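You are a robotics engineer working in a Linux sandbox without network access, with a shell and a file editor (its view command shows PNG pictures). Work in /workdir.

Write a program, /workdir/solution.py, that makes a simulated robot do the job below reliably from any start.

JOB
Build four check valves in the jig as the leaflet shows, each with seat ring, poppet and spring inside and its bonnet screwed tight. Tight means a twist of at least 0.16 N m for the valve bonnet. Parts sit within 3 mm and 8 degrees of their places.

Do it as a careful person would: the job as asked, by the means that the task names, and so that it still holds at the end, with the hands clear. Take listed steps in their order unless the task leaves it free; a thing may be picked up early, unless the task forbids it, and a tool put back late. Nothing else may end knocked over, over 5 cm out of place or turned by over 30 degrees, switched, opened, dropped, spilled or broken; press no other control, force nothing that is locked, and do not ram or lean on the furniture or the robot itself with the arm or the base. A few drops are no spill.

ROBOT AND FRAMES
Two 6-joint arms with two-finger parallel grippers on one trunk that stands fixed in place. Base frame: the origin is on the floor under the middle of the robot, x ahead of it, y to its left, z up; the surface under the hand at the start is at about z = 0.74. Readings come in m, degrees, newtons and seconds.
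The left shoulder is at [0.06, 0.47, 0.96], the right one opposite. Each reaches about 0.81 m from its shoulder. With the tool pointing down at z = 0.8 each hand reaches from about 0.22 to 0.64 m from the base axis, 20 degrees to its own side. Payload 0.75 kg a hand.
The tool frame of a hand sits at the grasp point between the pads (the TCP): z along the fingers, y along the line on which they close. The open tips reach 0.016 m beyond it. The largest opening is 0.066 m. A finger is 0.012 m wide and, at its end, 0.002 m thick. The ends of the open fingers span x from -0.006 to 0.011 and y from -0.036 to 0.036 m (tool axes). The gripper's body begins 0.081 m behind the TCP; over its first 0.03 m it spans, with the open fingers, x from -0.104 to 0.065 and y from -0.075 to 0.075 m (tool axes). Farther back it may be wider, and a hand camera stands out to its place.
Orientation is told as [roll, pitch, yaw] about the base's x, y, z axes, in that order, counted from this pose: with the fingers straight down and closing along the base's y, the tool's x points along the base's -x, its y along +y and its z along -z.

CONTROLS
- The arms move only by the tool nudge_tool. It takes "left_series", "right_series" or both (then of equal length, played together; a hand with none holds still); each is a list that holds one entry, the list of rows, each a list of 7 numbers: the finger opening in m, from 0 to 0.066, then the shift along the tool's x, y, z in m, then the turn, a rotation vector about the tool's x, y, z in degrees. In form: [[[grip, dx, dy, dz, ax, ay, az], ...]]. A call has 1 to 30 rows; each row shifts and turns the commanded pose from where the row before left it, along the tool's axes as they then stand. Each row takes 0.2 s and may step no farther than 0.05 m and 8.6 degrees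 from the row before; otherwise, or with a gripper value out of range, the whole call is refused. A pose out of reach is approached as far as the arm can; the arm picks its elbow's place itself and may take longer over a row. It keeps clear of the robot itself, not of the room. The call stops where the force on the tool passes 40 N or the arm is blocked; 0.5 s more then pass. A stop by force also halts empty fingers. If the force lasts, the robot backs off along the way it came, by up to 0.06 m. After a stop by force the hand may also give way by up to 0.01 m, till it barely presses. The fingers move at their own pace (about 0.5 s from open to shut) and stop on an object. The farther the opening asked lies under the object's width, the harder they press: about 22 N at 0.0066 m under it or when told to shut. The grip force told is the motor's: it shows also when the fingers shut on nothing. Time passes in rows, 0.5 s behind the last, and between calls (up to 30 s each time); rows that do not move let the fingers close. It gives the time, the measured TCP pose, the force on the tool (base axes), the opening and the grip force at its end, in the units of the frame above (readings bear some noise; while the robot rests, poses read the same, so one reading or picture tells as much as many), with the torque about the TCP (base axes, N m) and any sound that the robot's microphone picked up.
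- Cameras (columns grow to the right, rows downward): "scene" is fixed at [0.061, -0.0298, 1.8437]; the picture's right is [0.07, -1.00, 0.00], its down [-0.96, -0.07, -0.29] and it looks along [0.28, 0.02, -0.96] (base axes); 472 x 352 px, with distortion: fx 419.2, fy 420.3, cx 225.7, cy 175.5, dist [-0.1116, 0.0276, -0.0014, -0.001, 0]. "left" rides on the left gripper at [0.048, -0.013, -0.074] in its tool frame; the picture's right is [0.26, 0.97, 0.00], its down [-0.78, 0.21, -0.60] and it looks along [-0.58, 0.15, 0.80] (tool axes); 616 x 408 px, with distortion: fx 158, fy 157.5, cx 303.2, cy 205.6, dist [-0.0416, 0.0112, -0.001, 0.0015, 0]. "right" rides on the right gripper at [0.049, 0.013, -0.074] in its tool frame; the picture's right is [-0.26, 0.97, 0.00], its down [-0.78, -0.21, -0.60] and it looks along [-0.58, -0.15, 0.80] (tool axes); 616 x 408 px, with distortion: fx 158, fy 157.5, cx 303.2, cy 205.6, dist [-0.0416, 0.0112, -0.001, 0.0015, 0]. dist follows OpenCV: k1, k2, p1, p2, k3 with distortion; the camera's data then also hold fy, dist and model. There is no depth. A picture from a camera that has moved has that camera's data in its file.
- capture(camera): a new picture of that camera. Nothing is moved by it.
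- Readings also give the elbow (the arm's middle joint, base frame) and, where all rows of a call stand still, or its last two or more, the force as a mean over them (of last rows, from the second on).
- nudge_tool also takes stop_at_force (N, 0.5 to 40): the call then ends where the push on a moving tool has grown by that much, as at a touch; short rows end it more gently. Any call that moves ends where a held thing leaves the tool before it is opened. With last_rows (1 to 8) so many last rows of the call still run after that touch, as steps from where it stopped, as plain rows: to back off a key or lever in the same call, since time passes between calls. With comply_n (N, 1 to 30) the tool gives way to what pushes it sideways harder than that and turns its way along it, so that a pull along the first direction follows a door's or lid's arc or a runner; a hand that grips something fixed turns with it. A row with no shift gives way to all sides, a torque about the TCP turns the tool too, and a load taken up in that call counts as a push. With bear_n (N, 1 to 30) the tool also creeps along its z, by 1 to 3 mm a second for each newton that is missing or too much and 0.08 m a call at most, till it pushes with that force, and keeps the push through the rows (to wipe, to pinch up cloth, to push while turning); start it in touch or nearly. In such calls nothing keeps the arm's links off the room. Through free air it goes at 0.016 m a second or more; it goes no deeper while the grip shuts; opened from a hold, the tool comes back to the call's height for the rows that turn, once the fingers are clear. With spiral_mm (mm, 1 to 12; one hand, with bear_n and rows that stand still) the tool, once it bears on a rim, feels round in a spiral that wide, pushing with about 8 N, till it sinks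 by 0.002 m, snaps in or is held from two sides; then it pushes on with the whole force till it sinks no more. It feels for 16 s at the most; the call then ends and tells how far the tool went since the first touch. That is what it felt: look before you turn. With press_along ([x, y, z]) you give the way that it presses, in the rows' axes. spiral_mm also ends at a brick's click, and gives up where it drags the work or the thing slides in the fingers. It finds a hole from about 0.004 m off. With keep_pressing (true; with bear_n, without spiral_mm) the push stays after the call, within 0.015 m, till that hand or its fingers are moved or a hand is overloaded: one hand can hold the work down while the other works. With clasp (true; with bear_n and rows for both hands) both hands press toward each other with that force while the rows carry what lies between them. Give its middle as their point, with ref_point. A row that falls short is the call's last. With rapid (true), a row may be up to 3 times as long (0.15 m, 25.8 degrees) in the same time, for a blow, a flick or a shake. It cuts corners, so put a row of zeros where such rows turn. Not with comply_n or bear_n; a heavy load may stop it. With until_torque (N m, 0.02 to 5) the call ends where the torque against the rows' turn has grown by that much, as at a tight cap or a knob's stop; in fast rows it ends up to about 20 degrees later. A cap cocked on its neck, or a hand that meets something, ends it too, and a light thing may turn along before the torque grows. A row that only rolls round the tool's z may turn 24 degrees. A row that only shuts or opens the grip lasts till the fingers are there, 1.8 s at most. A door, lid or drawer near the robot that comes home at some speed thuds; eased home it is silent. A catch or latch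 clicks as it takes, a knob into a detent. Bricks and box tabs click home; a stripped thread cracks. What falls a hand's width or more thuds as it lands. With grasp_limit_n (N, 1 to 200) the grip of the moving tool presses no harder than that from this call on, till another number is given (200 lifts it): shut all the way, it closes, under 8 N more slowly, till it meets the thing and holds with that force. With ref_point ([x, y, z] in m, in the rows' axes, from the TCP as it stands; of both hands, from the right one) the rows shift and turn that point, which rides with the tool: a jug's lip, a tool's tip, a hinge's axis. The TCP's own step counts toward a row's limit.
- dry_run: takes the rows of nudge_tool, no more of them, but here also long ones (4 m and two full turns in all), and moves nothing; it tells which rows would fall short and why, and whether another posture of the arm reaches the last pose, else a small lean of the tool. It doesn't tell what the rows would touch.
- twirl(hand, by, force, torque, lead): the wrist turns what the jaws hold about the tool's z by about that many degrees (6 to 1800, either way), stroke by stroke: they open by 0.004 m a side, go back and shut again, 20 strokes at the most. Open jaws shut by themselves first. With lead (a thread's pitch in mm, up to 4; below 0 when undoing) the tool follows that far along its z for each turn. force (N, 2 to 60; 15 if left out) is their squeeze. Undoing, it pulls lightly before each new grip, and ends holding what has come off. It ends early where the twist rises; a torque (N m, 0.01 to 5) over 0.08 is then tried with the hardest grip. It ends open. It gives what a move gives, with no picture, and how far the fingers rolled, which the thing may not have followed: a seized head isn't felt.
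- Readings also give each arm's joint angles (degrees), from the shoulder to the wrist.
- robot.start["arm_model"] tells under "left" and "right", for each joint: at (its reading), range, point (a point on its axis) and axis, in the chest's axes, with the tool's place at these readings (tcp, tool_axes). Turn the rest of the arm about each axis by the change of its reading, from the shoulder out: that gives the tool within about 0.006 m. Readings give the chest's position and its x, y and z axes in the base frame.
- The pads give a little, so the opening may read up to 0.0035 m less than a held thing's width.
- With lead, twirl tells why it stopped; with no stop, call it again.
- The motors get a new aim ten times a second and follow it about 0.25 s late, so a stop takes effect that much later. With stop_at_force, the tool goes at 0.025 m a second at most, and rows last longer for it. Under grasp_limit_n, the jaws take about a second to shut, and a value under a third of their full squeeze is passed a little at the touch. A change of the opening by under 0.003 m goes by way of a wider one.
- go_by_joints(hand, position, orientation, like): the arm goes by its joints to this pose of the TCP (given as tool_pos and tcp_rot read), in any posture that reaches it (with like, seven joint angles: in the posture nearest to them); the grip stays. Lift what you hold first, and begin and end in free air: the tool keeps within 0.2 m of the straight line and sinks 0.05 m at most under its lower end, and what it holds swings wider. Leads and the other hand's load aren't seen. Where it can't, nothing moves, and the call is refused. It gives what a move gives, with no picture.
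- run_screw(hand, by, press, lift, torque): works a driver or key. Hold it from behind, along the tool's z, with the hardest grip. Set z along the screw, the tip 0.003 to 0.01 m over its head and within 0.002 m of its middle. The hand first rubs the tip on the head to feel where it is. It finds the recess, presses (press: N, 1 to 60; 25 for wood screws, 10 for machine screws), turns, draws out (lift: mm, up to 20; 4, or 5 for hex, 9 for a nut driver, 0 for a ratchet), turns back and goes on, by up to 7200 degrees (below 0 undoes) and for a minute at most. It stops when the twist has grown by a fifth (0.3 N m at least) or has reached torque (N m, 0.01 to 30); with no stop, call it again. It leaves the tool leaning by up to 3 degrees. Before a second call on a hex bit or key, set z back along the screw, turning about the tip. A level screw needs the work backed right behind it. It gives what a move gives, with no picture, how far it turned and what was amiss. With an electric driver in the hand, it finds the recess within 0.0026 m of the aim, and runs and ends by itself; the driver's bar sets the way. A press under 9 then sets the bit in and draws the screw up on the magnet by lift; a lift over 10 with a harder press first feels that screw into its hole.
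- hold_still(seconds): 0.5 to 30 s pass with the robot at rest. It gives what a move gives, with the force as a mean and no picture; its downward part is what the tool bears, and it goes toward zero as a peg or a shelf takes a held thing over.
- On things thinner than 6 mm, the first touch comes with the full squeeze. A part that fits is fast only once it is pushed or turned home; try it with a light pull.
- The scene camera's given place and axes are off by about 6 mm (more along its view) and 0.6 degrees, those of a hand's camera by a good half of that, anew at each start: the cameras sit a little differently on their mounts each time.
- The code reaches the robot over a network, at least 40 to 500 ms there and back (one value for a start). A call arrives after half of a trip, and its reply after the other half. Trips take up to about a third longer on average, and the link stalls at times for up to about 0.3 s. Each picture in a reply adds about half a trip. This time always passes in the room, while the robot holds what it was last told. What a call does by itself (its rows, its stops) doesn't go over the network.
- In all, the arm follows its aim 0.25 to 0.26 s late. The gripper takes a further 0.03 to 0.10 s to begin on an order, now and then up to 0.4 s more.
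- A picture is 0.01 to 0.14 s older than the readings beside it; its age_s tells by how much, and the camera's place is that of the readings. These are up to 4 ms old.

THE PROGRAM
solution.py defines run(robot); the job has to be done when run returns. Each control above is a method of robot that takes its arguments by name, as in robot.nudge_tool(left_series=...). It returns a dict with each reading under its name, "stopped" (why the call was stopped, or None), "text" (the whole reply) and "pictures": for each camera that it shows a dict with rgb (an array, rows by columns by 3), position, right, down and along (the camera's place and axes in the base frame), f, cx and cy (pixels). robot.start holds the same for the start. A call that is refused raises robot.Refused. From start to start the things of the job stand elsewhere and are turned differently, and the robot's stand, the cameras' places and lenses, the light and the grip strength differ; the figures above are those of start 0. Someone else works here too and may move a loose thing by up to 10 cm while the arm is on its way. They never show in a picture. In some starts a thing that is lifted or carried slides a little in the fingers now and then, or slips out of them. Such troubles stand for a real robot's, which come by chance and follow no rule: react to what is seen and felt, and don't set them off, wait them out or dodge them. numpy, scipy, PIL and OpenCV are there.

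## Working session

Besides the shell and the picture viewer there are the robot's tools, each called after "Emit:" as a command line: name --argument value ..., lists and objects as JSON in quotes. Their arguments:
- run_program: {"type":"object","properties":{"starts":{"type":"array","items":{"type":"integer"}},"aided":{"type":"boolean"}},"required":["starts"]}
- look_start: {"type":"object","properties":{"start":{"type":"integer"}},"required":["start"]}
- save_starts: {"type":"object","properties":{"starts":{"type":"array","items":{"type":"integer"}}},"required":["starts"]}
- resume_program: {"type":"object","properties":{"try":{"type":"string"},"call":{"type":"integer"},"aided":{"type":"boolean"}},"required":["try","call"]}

Start 0 reads:
time_s: 0.0
left_tool_pos: [0.3359, 0.1125, 0.9858]
left_tcp_rot: [0.6, 0.3, -0.1]
left_force: [0.7, -0.1, -0.8]
left_moment: [0.03, 0.03, 0.01]
left_gripper_width: 0.0659
left_grasp_force: 0.1
left_joint angles: [52.4, 19.5, 0.0, 77.6, -0.1, 83.6, 52.2]
left_elbow: [0.155, 0.3461, 1.223]
right_tool_pos: [0.3784, -0.1777, 0.997]
right_tcp_rot: [-0.5, 0.6, 0.1]
right_force: [0.2, 0.2, 0.2]
right_moment: [-0.01, -0.02, 0.0]
right_gripper_width: 0.0659
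right_grasp_force: 0.0
right_joint angles: [42.6, 15.4, 0.0, 81.6, 0.0, 83.8, 42.4]
right_elbow: [0.161, -0.3771, 1.2331]
chest position: [-0.0001, 0.0, 0.96]
chest axes: [[1.0, 0.0, 0.0], [0.0, 1.0, 0.0], [0.0, 0.0, 1.0]]
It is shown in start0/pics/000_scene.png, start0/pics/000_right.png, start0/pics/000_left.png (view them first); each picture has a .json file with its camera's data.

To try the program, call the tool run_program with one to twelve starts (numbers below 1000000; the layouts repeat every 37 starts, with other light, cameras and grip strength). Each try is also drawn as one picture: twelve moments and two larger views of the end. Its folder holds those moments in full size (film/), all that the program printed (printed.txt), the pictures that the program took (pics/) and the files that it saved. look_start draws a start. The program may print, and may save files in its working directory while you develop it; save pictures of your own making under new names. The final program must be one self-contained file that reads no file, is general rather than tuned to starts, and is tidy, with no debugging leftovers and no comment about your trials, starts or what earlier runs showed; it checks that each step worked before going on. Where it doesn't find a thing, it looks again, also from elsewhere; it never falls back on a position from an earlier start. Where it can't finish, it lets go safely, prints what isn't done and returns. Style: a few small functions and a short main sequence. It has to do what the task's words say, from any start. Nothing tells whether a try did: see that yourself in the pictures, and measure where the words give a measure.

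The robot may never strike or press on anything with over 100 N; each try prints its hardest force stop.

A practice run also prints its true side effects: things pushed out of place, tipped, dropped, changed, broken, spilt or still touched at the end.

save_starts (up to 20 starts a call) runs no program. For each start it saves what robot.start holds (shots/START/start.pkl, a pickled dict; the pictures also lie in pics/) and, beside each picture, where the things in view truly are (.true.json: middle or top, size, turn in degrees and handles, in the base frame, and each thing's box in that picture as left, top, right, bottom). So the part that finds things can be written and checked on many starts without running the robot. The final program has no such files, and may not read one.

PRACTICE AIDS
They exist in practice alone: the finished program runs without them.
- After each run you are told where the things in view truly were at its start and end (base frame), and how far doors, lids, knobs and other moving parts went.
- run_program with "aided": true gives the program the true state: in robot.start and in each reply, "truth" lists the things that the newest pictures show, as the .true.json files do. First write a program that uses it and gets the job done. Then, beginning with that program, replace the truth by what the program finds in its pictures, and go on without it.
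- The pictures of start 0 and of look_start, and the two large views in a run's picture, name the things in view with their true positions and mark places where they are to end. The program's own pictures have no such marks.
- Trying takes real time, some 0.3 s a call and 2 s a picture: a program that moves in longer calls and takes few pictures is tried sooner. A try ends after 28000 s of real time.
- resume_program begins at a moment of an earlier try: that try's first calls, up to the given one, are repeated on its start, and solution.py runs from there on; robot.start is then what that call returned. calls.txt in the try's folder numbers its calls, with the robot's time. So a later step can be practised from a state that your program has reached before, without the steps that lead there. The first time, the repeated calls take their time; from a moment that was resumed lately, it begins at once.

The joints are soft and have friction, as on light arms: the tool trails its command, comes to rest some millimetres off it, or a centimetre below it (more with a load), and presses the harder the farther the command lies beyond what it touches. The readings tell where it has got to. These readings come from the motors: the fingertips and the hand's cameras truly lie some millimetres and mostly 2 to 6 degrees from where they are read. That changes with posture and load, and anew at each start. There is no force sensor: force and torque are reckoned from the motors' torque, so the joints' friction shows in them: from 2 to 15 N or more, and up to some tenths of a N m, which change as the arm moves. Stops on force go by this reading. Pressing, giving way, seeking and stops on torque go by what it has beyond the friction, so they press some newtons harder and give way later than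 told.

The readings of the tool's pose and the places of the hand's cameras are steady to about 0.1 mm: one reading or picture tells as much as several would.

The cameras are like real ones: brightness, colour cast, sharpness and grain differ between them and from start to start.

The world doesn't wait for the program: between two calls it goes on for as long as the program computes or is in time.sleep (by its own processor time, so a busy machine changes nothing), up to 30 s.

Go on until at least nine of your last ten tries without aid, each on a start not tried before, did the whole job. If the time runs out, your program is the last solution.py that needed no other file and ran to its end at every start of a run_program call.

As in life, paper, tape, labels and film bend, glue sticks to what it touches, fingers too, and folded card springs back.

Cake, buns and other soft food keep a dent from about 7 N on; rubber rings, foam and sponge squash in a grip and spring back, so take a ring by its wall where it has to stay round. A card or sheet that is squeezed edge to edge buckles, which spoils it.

```bash
cd /workdir; ls -laR . | head -50; nproc; free -g; python3 -c "import cv2, scipy, numpy; print(cv2.__version__, scipy.__version__, numpy.__version__)"
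```

```text
.:
total 16
drwxr-xr-x  4 agent agent 4096 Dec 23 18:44 .
drwxr-xr-x 22 root  root  4096 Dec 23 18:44 ..
drwxr-xr-x  2 agent agent 4096 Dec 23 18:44 pics
drwxr-xr-x  3 agent agent 4096 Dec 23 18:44 start0

./pics:
total 8
drwxr-xr-x 2 agent agent 4096 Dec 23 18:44 .
drwxr-xr-x 4 agent agent 4096 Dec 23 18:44 ..

./start0:
total 12
drwxr-xr-x 3 agent agent 4096 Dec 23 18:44 .
drwxr-xr-x 4 agent agent 4096 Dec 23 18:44 ..
drwxr-xr-x 2 agent agent 4096 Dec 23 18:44 pics

./start0/pics:
total 948
drwxr-xr-x 2 agent agent   4096 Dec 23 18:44 .
drwxr-xr-x 3 agent agent   4096 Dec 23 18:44 ..
-rw-r--r-- 1 agent agent    275 Jan  1  1970 000_left.json
-rw-r--r-- 1 agent agent 324429 Jan  1  1970 000_left.png
-rw-r--r-- 1 agent agent    278 Jan  1  1970 000_right.json
-rw-r--r-- 1 agent agent 343817 Jan  1  1970 000_right.png
-rw-r--r-- 1 agent agent    276 Jan  1  1970 000_scene.json
-rw-r--r-- 1 agent agent 276473 Jan  1  1970 000_scene.png
2
               total        used        free      shared  buff/cache   available
Mem:               3           0           3           0           0           3
Swap:              0           0           0
4.12.0 1.16.1 2.3.5
```

View /workdir/start0/pics/000_scene.png

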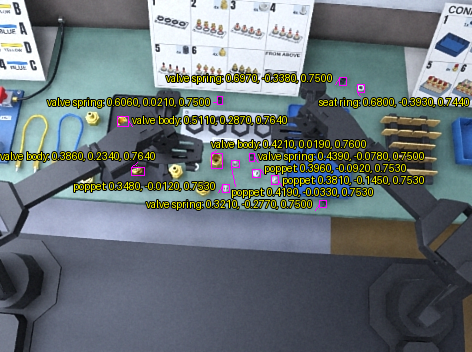

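View /workdir/start0/pics/000_right.png

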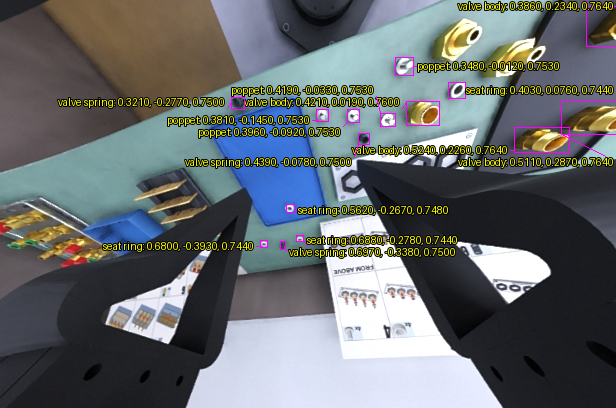

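View /workdir/start0/pics/000_left.png

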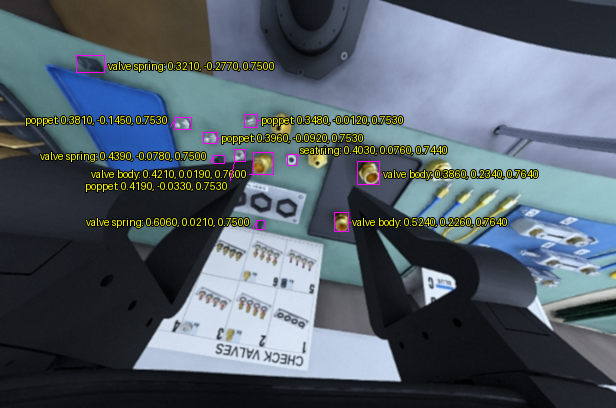

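Emit:
save_starts --starts '[0,1,2,3,4,5,6,7,8,9,10,11,12,13,14,15,16,17,18,19]'

```text
shots/0: start.pkl, pics/000_scene.true.json, pics/000_right.true.json, pics/000_left.true.json
shots/1: start.pkl, pics/000_scene.true.json, pics/000_right.true.json, pics/000_left.true.json
shots/2: start.pkl, pics/000_scene.true.json, pics/000_right.true.json, pics/000_left.true.json
shots/3: start.pkl, pics/000_scene.true.json, pics/000_right.true.json, pics/000_left.true.json
shots/4: start.pkl, pics/000_scene.true.json, pics/000_right.true.json, pics/000_left.true.json
shots/5: start.pkl, pics/000_scene.true.json, pics/000_right.true.json, pics/000_left.true.json
shots/6: start.pkl, pics/000_scene.true.json, pics/000_right.true.json, pics/000_left.true.json
shots/7: start.pkl, pics/000_scene.true.json, pics/000_right.true.json, pics/000_left.true.json
shots/8: start.pkl, pics/000_scene.true.json, pics/000_right.true.json, pics/000_left.true.json
shots/9: start.pkl, pics/000_scene.true.json, pics/000_right.true.json, pics/000_left.true.json
shots/10: start.pkl, pics/000_scene.true.json, pics/000_right.true.json, pics/000_left.true.json
shots/11: start.pkl, pics/000_scene.true.json, pics/000_right.true.json, pics/000_left.true.json
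shots/12: start.pkl, pics/000_scene.true.json, pics/000_right.true.json, pics/000_left.true.json
shots/13: start.pkl, pics/000_scene.true.json, pics/000_right.true.json, pics/000_left.true.json
shots/14: start.pkl, pics/000_scene.true.json, pics/000_right.true.json, pics/000_left.true.json
shots/15: start.pkl, pics/000_scene.true.json, pics/000_right.true.json, pics/000_left.true.json
shots/16: start.pkl, pics/000_scene.true.json, pics/000_right.true.json, pics/000_left.true.json
shots/17: start.pkl, pics/000_scene.true.json, pics/000_right.true.json, pics/000_left.true.json
shots/18: start.pkl, pics/000_scene.true.json, pics/000_right.true.json, pics/000_left.true.json
shots/19: start.pkl, pics/000_scene.true.json, pics/000_right.true.json, pics/000_left.true.json
```

```bash
cd /workdir; cat start0/pics/*.json; ls -R shots | head -30
```

```text
{"position": [0.2864, 0.0994, 1.0606], "right": [-0.2539, 0.9671, 0.0114], "down": [0.7794, 0.1975, 0.5946], "along": [0.5728, 0.1598, -0.804], "f": 158.0, "cx": 303.2, "cy": 205.6, "fy": 157.5, "dist": [-0.0416, 0.0112, -0.001, 0.0015, 0], "model": "radial", "age_s": 0.084}{"position": [0.3304, -0.1645, 1.0708], "right": [0.2549, 0.9669, -0.0118], "down": [0.7818, -0.1989, 0.591], "along": [0.5691, -0.1598, -0.8067], "f": 158.0, "cx": 303.2, "cy": 205.6, "fy": 157.5, "dist": [-0.0416, 0.0112, -0.001, 0.0015, 0], "model": "radial", "age_s": 0.098}{"position": [0.061, -0.0298, 1.8437], "right": [0.0712, -0.9975, 0.0], "down": [-0.9559, -0.0682, -0.2857], "along": [0.285, 0.0203, -0.9583], "f": 419.2, "cx": 225.7, "cy": 175.5, "fy": 420.3, "dist": [-0.1116, 0.0276, -0.0014, -0.001, 0], "model": "radial", "age_s": 0.096}shots:
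0
1
10
11
12
13
14
15
16
17
18
19
2
3
4
5
6
7
8
9

shots/0:
pics
start.pkl

shots/0/pics:
000_left.json
000_left.png
000_left.true.json
```

```bash
cd /workdir; cat shots/0/pics/000_scene.true.json; echo; python3 -c "
import pickle
d=pickle.load(open('shots/0/start.pkl','rb'))
for k,v in d.items():
    if k=='pictures':
        for c,p in v.items(): print(c,{a:(b if a!='rgb' else b.shape) for a,b in p.items()})
    else: print(k,':',v)
"
```

```text
{"time_s": 0.0, "things": [{"name": "valve body", "centre": [0.386, 0.234, 0.764], "size": [0.032, 0.037, 0.04], "yaw": -102.0, "tilt": 0, "foot_top_z": [0.744, 0.784], "box": [131, 167, 144, 175]}, {"name": "valve body", "centre": [0.511, 0.287, 0.764], "size": [0.032, 0.037, 0.04], "yaw": 156.0, "tilt": 0, "foot_top_z": [0.744, 0.784], "box": [117, 116, 128, 126]}, {"name": "valve body", "centre": [0.421, 0.019, 0.76], "size": [0.032, 0.037, 0.04], "yaw": 100.0, "tilt": 0, "foot_top_z": [0.74, 0.78], "box": [211, 153, 222, 168]}, {"name": "valve body", "centre": [0.524, 0.226, 0.764], "size": [0.032, 0.037, 0.04], "yaw": 111.0, "tilt": 0, "foot_top_z": [0.744, 0.784]}, {"name": "seat ring", "centre": [0.562, -0.267, 0.748], "size": [0.021, 0.021, 0.008], "yaw": 81.0, "tilt": 0, "foot_top_z": [0.744, 0.752]}, {"name": "seat ring", "centre": [0.688, -0.278, 0.744], "size": [0.021, 0.021, 0.008], "yaw": 95.0, "tilt": 0, "foot_top_z": [0.74, 0.748]}, {"name": "seat ring", "centre": [0.403, 0.076, 0.744], "size": [0.021, 0.021, 0.008], "yaw": 74.0, "tilt": 0, "foot_top_z": [0.74, 0.748]}, {"name": "seat ring", "centre": [0.68, -0.393, 0.744], "size": [0.021, 0.021, 0.008], "yaw": -109.0, "tilt": 0, "foot_top_z": [0.74, 0.748], "box": [357, 84, 364, 92]}, {"name": "poppet", "centre": [0.381, -0.145, 0.753], "size": [0.02, 0.02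, 0.026], "yaw": -110.0, "tilt": 0, "foot_top_z": [0.74, 0.766], "box": [271, 175, 278, 184]}, {"name": "poppet", "centre": [0.396, -0.092, 0.753], "size": [0.02, 0.02, 0.026], "yaw": 54.0, "tilt": 0, "foot_top_z": [0.74, 0.766], "box": [252, 169, 260, 177]}, {"name": "poppet", "centre": [0.419, -0.033, 0.753], "size": [0.02, 0.02, 0.026], "yaw": 46.0, "tilt": 0, "foot_top_z": [0.74, 0.766], "box": [231, 160, 239, 167]}, {"name": "poppet", "centre": [0.348, -0.012, 0.753], "size": [0.02, 0.02, 0.026], "yaw": 1.0, "tilt": 0, "foot_top_z": [0.74, 0.766], "box": [222, 184, 229, 192]}, {"name": "valve spring", "centre": [0.321, -0.277, 0.75], "size": [0.016, 0.016, 0.021], "yaw": -176.0, "tilt": 0, "foot_top_z": [0.74, 0.761], "box": [319, 200, 326, 207]}, {"name": "valve spring", "centre": [0.606, 0.021, 0.75], "size": [0.016, 0.016, 0.021], "yaw": 62.0, "tilt": 0, "foot_top_z": [0.74, 0.761], "box": [217, 96, 222, 104]}, {"name": "valve spring", "centre": [0.697, -0.338, 0.75], "size": [0.016, 0.016, 0.021], "yaw": -63.0, "tilt": 0, "foot_top_z": [0.74, 0.761], "box": [339, 77, 346, 85]}, {"name": "valve spring", "centre": [0.439, -0.078, 0.75], "size": [0.016, 0.016, 0.021], "yaw": 112.0, "tilt": 0, "foot_top_z": [0.74, 0.761], "box": [249, 153, 254, 161]}]}
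stopped : None
text : time_s: 0.0
left_tool_pos: [0.3359, 0.1125, 0.9858]
left_tcp_rot: [0.6, 0.3, -0.1]
left_force: [0.7, -0.1, -0.8]
left_moment: [0.03, 0.03, 0.01]
left_gripper_width: 0.0659
left_grasp_force: 0.1
left_joint angles: [52.4, 19.5, 0.0, 77.6, -0.1, 83.6, 52.2]
left_elbow: [0.155, 0.3461, 1.223]
right_tool_pos: [0.3784, -0.1777, 0.997]
right_tcp_rot: [-0.5, 0.6, 0.1]
right_force: [0.2, 0.2, 0.2]
right_moment: [-0.01, -0.02, 0.0]
right_gripper_width: 0.0659
right_grasp_force: 0.0
right_joint angles: [42.6, 15.4, 0.0, 81.6, 0.0, 83.8, 42.4]
right_elbow: [0.161, -0.3771, 1.2331]
chest position: [-0.0001, 0.0, 0.96]
chest axes: [[1.0, 0.0, 0.0], [0.0, 1.0, 0.0], [0.0, 0.0, 1.0]]
time_s : 0.0
left_tool_pos : [0.3359, 0.1125, 0.9858]
left_tcp_rot : [0.6, 0.3, -0.1]
left_force : [0.7, -0.1, -0.8]
left_moment : [0.03, 0.03, 0.01]
left_gripper_width : 0.0659
left_grasp_force : 0.1
left_joint angles : [52.4, 19.5, 0.0, 77.6, -0.1, 83.6, 52.2]
left_elbow : [0.155, 0.3461, 1.223]
right_tool_pos : [0.3784, -0.1777, 0.997]
right_tcp_rot : [-0.5, 0.6, 0.1]
right_force : [0.2, 0.2, 0.2]
right_moment : [-0.01, -0.02, 0.0]
right_gripper_width : 0.0659
right_grasp_force : 0.0
right_joint angles : [42.6, 15.4, 0.0, 81.6, 0.0, 83.8, 42.4]
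right_elbow : [0.161, -0.3771, 1.2331]
chest position : [-0.0001, 0.0, 0.96]
chest axes : [[1.0, 0.0, 0.0], [0.0, 1.0, 0.0], [0.0, 0.0, 1.0]]
scene {'position': array([ 0.061 , -0.0298,  1.8437]), 'right': array([ 0.0712, -0.9975,  0.    ]), 'down': array([-0.9559, -0.0682, -0.2857]), 'along': array([ 0.285 ,  0.0203, -0.9583]), 'f': 419.2, 'cx': 225.7, 'cy': 175.5, 'fy': 420.3, 'dist': array([-0.1116,  0.0276, -0.0014, -0.001 ,  0.    ]), 'model': 'radial', 'age_s': 0.096, 'rgb': (352, 472, 3)}
right {'position': array([ 0.3304, -0.1645,  1.0708]), 'right': array([ 0.2549,  0.9669, -0.0118]), 'down': array([ 0.7818, -0.1989,  0.591 ]), 'along': array([ 0.5691, -0.1598, -0.8067]), 'f': 158.0, 'cx': 303.2, 'cy': 205.6, 'fy': 157.5, 'dist': array([-0.0416,  0.0112, -0.001 ,  0.0015,  0.    ]), 'model': 'radial', 'age_s': 0.098, 'rgb': (408, 616, 3)}
left {'position': array([0.2864, 0.0994, 1.0606]), 'right': array([-0.2539,  0.9671,  0.0114]), 'down': array([0.7794, 0.1975, 0.5946]), 'along': array([ 0.5728,  0.1598, -0.804 ]), 'f': 158.0, 'cx': 303.2, 'cy': 205.6, 'fy': 157.5, 'dist': array([-0.0416,  0.0112, -0.001 ,  0.0015,  0.    ]), 'model': 'radial', 'age_s': 0.084, 'rgb': (408, 616, 3)}
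arm_model : {'left': {'at': [52.36, 19.52, 0.0, 77.62, -0.07, 83.57, 52.21], 'range': [[-175.0, 175.0], [-104.0, 70.0], [0.0, 0.0], [2.0, 178.0], [-175.0, 175.0], [-105.0, 126.0], [-175.0, 175.0]], 'point': [[0.06, 0.47, -0.0481], [0.06, 0.47, 0.0], [0.06, 0.47, 0.0], [0.1555, 0.3462, 0.2629], [0.2767, 0.189, 0.238], [0.3373, 0.1104, 0.2256], [0.3366, 0.1115, 0.1208]], 'axis': [[0.0, 0.0, -1.0], [0.7919, 0.6107, 0.0], [0.0, 0.0, 0.0], [0.7919, 0.6107, 0.0], [-0.6059, 0.7857, 0.1243], [0.792, 0.6106, 0.0012], [0.0066, -0.0106, 0.9999]], 'slides': [False, False, False, False, False, False, False], 'tcp': [0.336, 0.1126, 0.0258], 'tool_axes': [[-1.0, 0.002, 0.0059], [0.0021, 0.9999, 0.0106], [-0.0058, 0.0106, -0.9999]]}, 'right': {'at': [42.56, 15.44, 0.0, 81.58, 0.04, 83.81, 42.44], 'range': [[-175.0, 175.0], [-104.0, 70.0], [0.0, 0.0], [2.0, 178.0], [-175.0, 175.0], [-105.0, 126.0], [-175.0, 175.0]], 'point': [[0.06, -0.47, -0.048], [0.06, -0.47, 0.0], [0.06, -0.47, 0.0], [0.1611, -0.3772, 0.2733], [0.3073, -0.2429, 0.2489], [0.3804, -0.1758, 0.2366], [0.3793, -0.1767, 0.1319]], 'axis': [[0.0, 0.0, 1.0], [-0.6763, 0.7366, 0.0], [0.0, 0.0, 0.0], [-0.6763, 0.7366, 0.0], [0.7311, 0.6713, -0.1222], [-0.6763, 0.7367, 0.0007], [-0.0112, -0.0093, -0.9999]], 'slides': [False, False, False, False, False, False, False], 'tcp': [0.3783, -0.1776, 0.0369], 'tool_axes': [[-0.9999, -0.0012, 0.0104], [-0.0013, 1.0, -0.0093], [-0.0104, -0.0093, -0.9999]]}}
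```

Emit:
save_starts --starts '[20,21,22,23,24,25,26,27,28,29,30,31,32,33,34,35,36]'

```text
shots/20: start.pkl, pics/000_scene.true.json, pics/000_right.true.json, pics/000_left.true.json
shots/21: start.pkl, pics/000_scene.true.json, pics/000_right.true.json, pics/000_left.true.json
shots/22: start.pkl, pics/000_scene.true.json, pics/000_right.true.json, pics/000_left.true.json
shots/23: start.pkl, pics/000_scene.true.json, pics/000_right.true.json, pics/000_left.true.json
shots/24: start.pkl, pics/000_scene.true.json, pics/000_right.true.json, pics/000_left.true.json
shots/25: start.pkl, pics/000_scene.true.json, pics/000_right.true.json, pics/000_left.true.json
shots/26: start.pkl, pics/000_scene.true.json, pics/000_right.true.json, pics/000_left.true.json
shots/27: start.pkl, pics/000_scene.true.json, pics/000_right.true.json, pics/000_left.true.json
shots/28: start.pkl, pics/000_scene.true.json, pics/000_right.true.json, pics/000_left.true.json
shots/29: start.pkl, pics/000_scene.true.json, pics/000_right.true.json, pics/000_left.true.json
shots/30: start.pkl, pics/000_scene.true.json, pics/000_right.true.json, pics/000_left.true.json
shots/31: start.pkl, pics/000_scene.true.json, pics/000_right.true.json, pics/000_left.true.json
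shots/32: start.pkl, pics/000_scene.true.json, pics/000_right.true.json, pics/000_left.true.json
shots/33: start.pkl, pics/000_scene.true.json, pics/000_right.true.json, pics/000_left.true.json
shots/34: start.pkl, pics/000_scene.true.json, pics/000_right.true.json, pics/000_left.true.json
shots/35: start.pkl, pics/000_scene.true.json, pics/000_right.true.json, pics/000_left.true.json
shots/36: start.pkl, pics/000_scene.true.json, pics/000_right.true.json, pics/000_left.true.json
```

```bash
cd /workdir; mkdir -p v; cat > up.py <<'E'
import sys,cv2
# up.py in out scale [x0 y0 x1 y1]
a=sys.argv
im=cv2.imread(a[1]); s=float(a[3])
if len(a)>4:
    x0,y0,x1,y1=map(int,a[4:8]); im=im[y0:y1,x0:x1]
cv2.imwrite(a[2],cv2.resize(im,None,fx=s,fy=s,interpolation=cv2.INTER_CUBIC))
E
python3 up.py shots/0/pics/000_scene.png v/a.png 3.4 0 0 472 250; python3 up.py shots/0/pics/000_right.png v/b.png 2.5;  python3 up.py shots/0/pics/000_left.png v/c.png 2.5; cat shots/0/pics/000_right.true.json | head -c 300; python3 - <<'E'
import json,collections
for s in range(37):
    d=json.load(open(f'/workdir/shots/{s}/pics/000_scene.true.json'))
    print(s,collections.Counter(t['name'] for t in d['things']))
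E
```

```text
{"time_s": 0.0, "things": [{"name": "valve body", "centre": [0.386, 0.234, 0.764], "size": [0.032, 0.037, 0.04], "yaw": -102.0, "tilt": 0, "foot_top_z": [0.744, 0.784], "box": [586, -32, 703, 46]}, {"name": "valve body", "centre": [0.511, 0.287, 0.764], "size": [0.032, 0.037, 0.04], "yaw": 156.0, "t0 Counter({'valve body': 4, 'seat ring': 4, 'poppet': 4, 'valve spring': 4})
1 Counter({'valve body': 4, 'seat ring': 4, 'poppet': 4, 'valve spring': 4})
2 Counter({'valve body': 4, 'seat ring': 4, 'poppet': 4, 'valve spring': 4})
3 Counter({'valve body': 4, 'seat ring': 4, 'poppet': 4, 'valve spring': 4})
4 Counter({'valve body': 4, 'seat ring': 4, 'poppet': 4, 'valve spring': 4})
5 Counter({'valve body': 4, 'seat ring': 4, 'poppet': 4, 'valve spring': 4})
6 Counter({'valve body': 4, 'seat ring': 4, 'poppet': 4, 'valve spring': 4})
7 Counter({'valve body': 4, 'seat ring': 4, 'poppet': 4, 'valve spring': 4})
8 Counter({'valve body': 4, 'seat ring': 4, 'poppet': 4, 'valve spring': 4})
9 Counter({'valve body': 4, 'seat ring': 4, 'poppet': 4, 'valve spring': 4})
10 Counter({'valve body': 4, 'seat ring': 4, 'poppet': 4, 'valve spring': 4})
11 Counter({'valve body': 4, 'seat ring': 4, 'poppet': 4, 'valve spring': 4})
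12 Counter({'valve body': 4, 'seat ring': 4, 'poppet': 4, 'valve spring': 4})
13 Counter({'valve body': 4, 'seat ring': 4, 'poppet': 4, 'valve spring': 4})
14 Counter({'valve body': 4, 'seat ring': 4, 'poppet': 4, 'valve spring': 4})
15 Counter({'valve body': 4, 'seat ring': 4, 'poppet': 4, 'valve spring': 3, 'valve bonnet': 1})
16 Counter({'valve body': 4, 'seat ring': 4, 'poppet': 4, 'valve spring': 4})
17 Counter({'valve body': 4, 'seat ring': 4, 'poppet': 4, 'valve spring': 4})
18 Counter({'valve body': 4, 'seat ring': 4, 'poppet': 4, 'valve spring': 4})
19 Counter({'valve body': 4, 'seat ring': 4, 'poppet': 4, 'valve spring': 4})
20 Counter({'valve body': 4, 'seat ring': 4, 'poppet': 4, 'valve spring': 4})
21 Counter({'valve body': 4, 'seat ring': 4, 'poppet': 4, 'valve spring': 4})
22 Counter({'valve body': 4, 'seat ring': 4, 'poppet': 4, 'valve spring': 4})
23 Counter({'valve body': 4, 'seat ring': 4, 'poppet': 4, 'valve spring': 4})
24 Counter({'valve body': 4, 'seat ring': 4, 'poppet': 4, 'valve spring': 4})
25 Counter({'valve body': 4, 'seat ring': 4, 'poppet': 4, 'valve spring': 4})
26 Counter({'valve body': 4, 'seat ring': 4, 'poppet': 4, 'valve spring': 4})
27 Counter({'valve body': 4, 'seat ring': 4, 'poppet': 4, 'valve spring': 4})
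28 Counter({'valve body': 4, 'seat ring': 4, 'poppet': 4, 'valve spring': 4})
29 Counter({'valve body': 4, 'seat ring': 4, 'poppet': 4, 'valve spring': 4})
30 Counter({'valve body': 4, 'seat ring': 4, 'poppet': 4, 'valve spring': 4})
31 Counter({'valve body': 4, 'seat ring': 4, 'poppet': 4, 'valve spring': 4})
32 Counter({'valve body': 4, 'seat ring': 4, 'poppet': 4, 'valve spring': 4})
33 Counter({'valve body': 4, 'seat ring': 4, 'poppet': 4, 'valve spring': 4})
34 Counter({'valve body': 4, 'seat ring': 4, 'poppet': 4, 'valve spring': 4})
35 Counter({'valve body': 4, 'seat ring': 4, 'poppet': 4, 'valve spring': 4})
36 Counter({'seat ring': 4, 'poppet': 4, 'valve spring': 4, 'valve body': 3, 'valve bonnet': 1})
```

View /workdir/v/a.png

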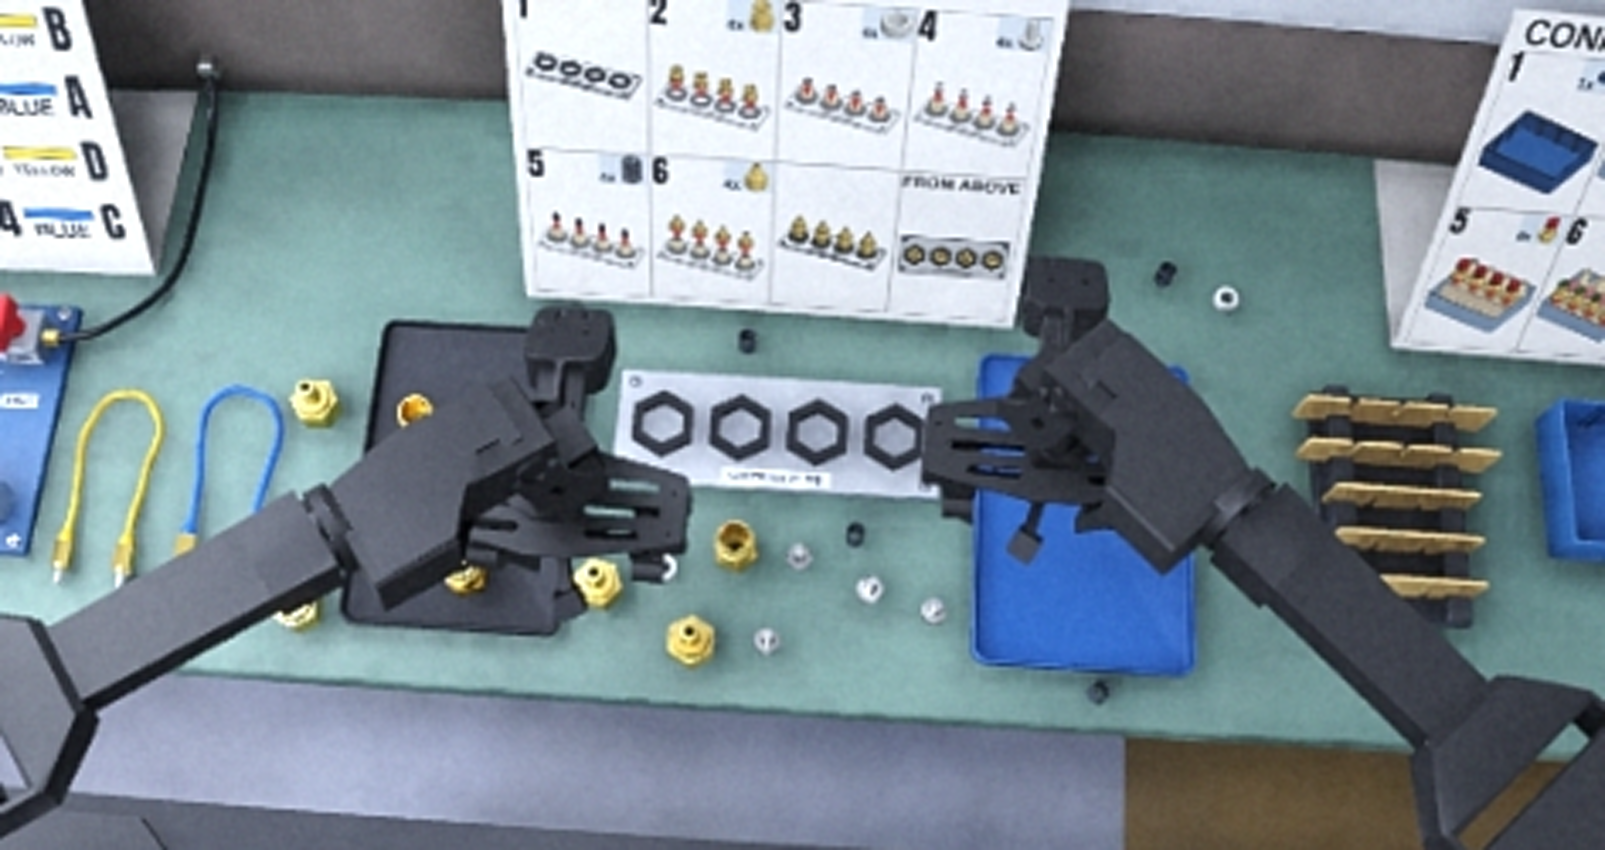

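View /workdir/v/b.png

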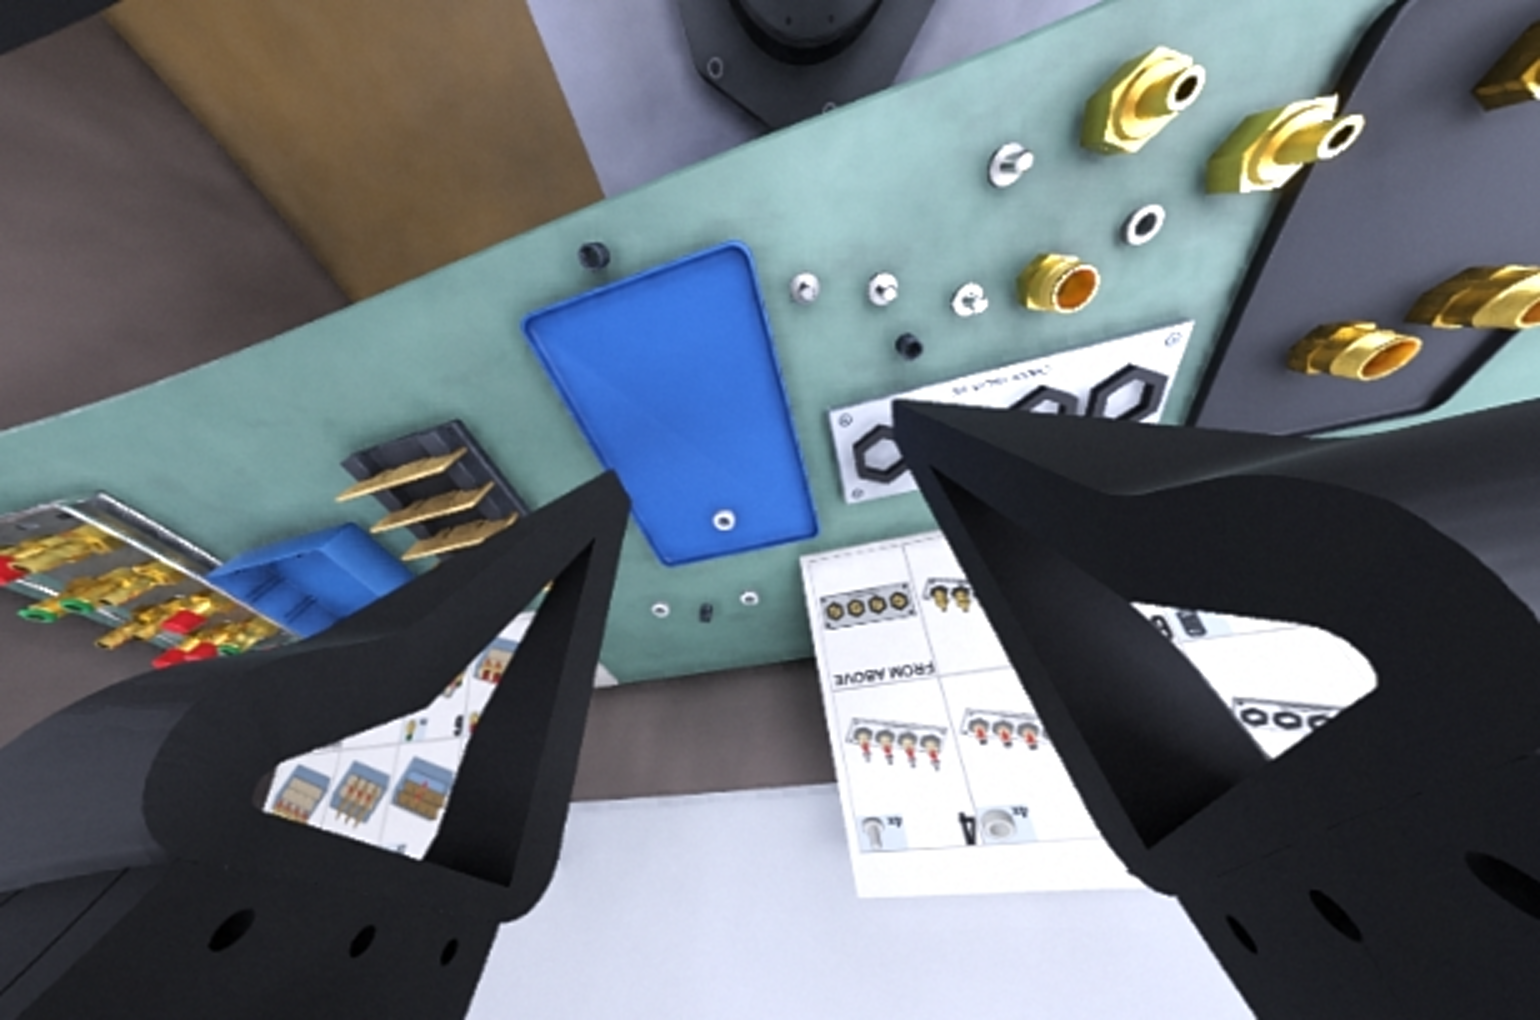

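View /workdir/v/c.png

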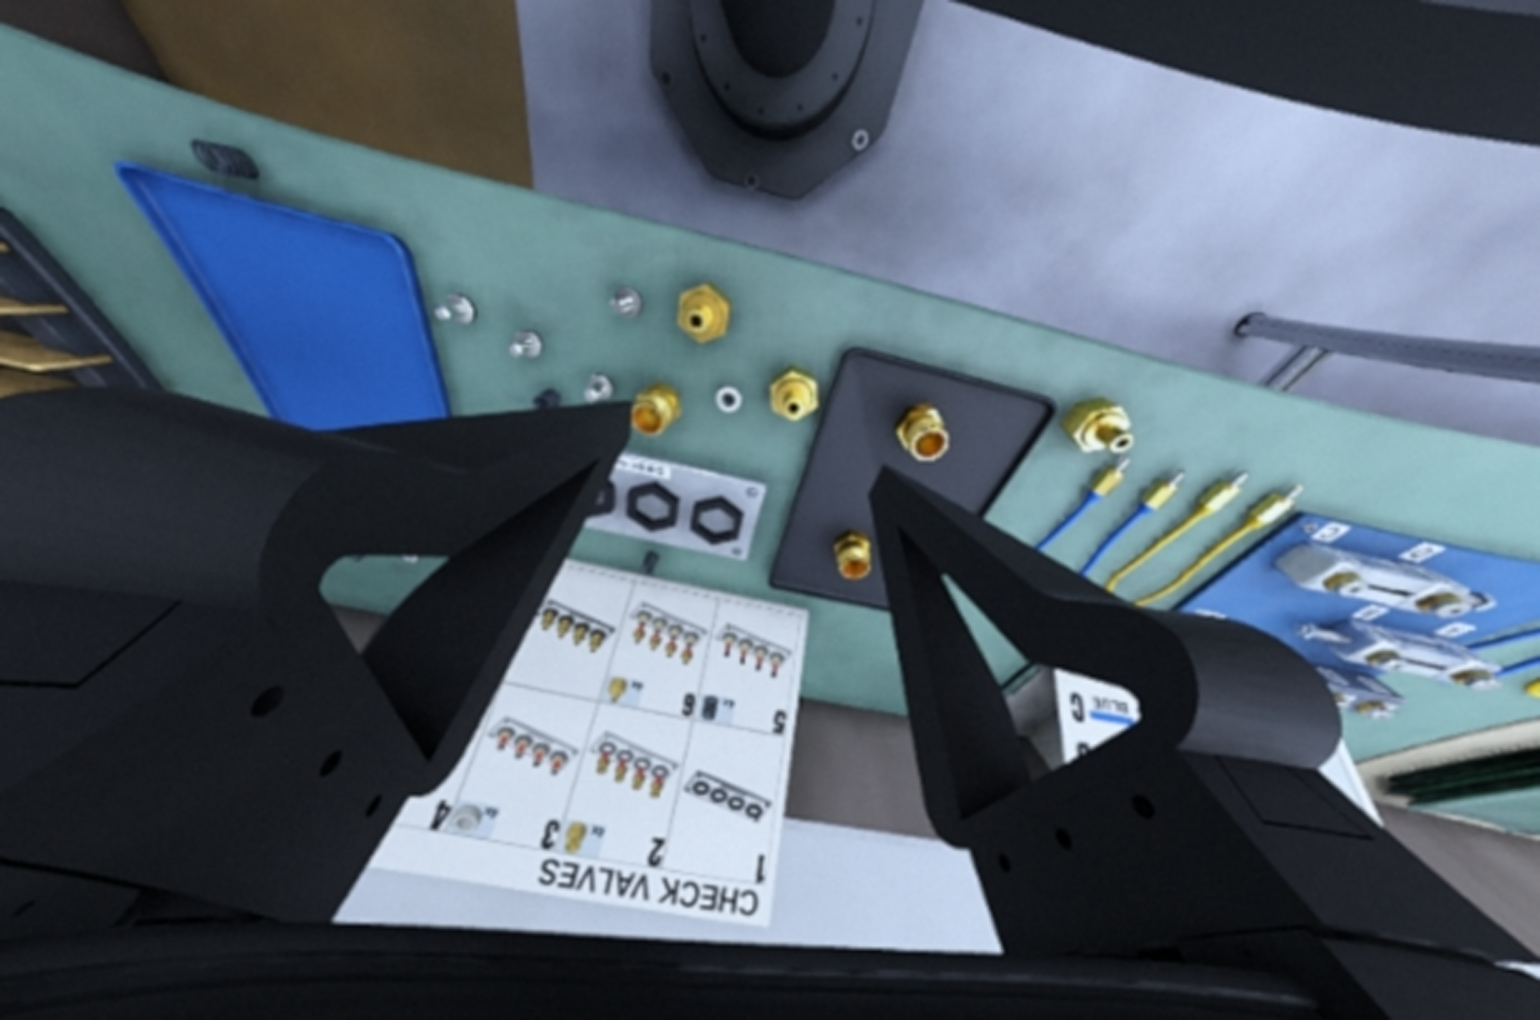

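```bash
cd /workdir; python3 - <<'E'
import cv2,numpy as np
for k in range(5):
    ims=[]
    for s in range(k*8,min(37,k*8+8)):
        im=cv2.imread(f'shots/{s}/pics/000_scene.png')[10:240]
        im=cv2.resize(im,None,fx=1.8,fy=1.8,interpolation=cv2.INTER_CUBIC)
        cv2.putText(im,str(s),(5,25),0,1,(0,0,255),2)
        ims.append(im)
    while len(ims)<8: ims.append(np.zeros_like(ims[0]))
    cv2.imwrite(f'v/m{k}.png',np.vstack([np.hstack(ims[i:i+2]) for i in range(0,8,2)]))
E
```

```text
(no output)
```

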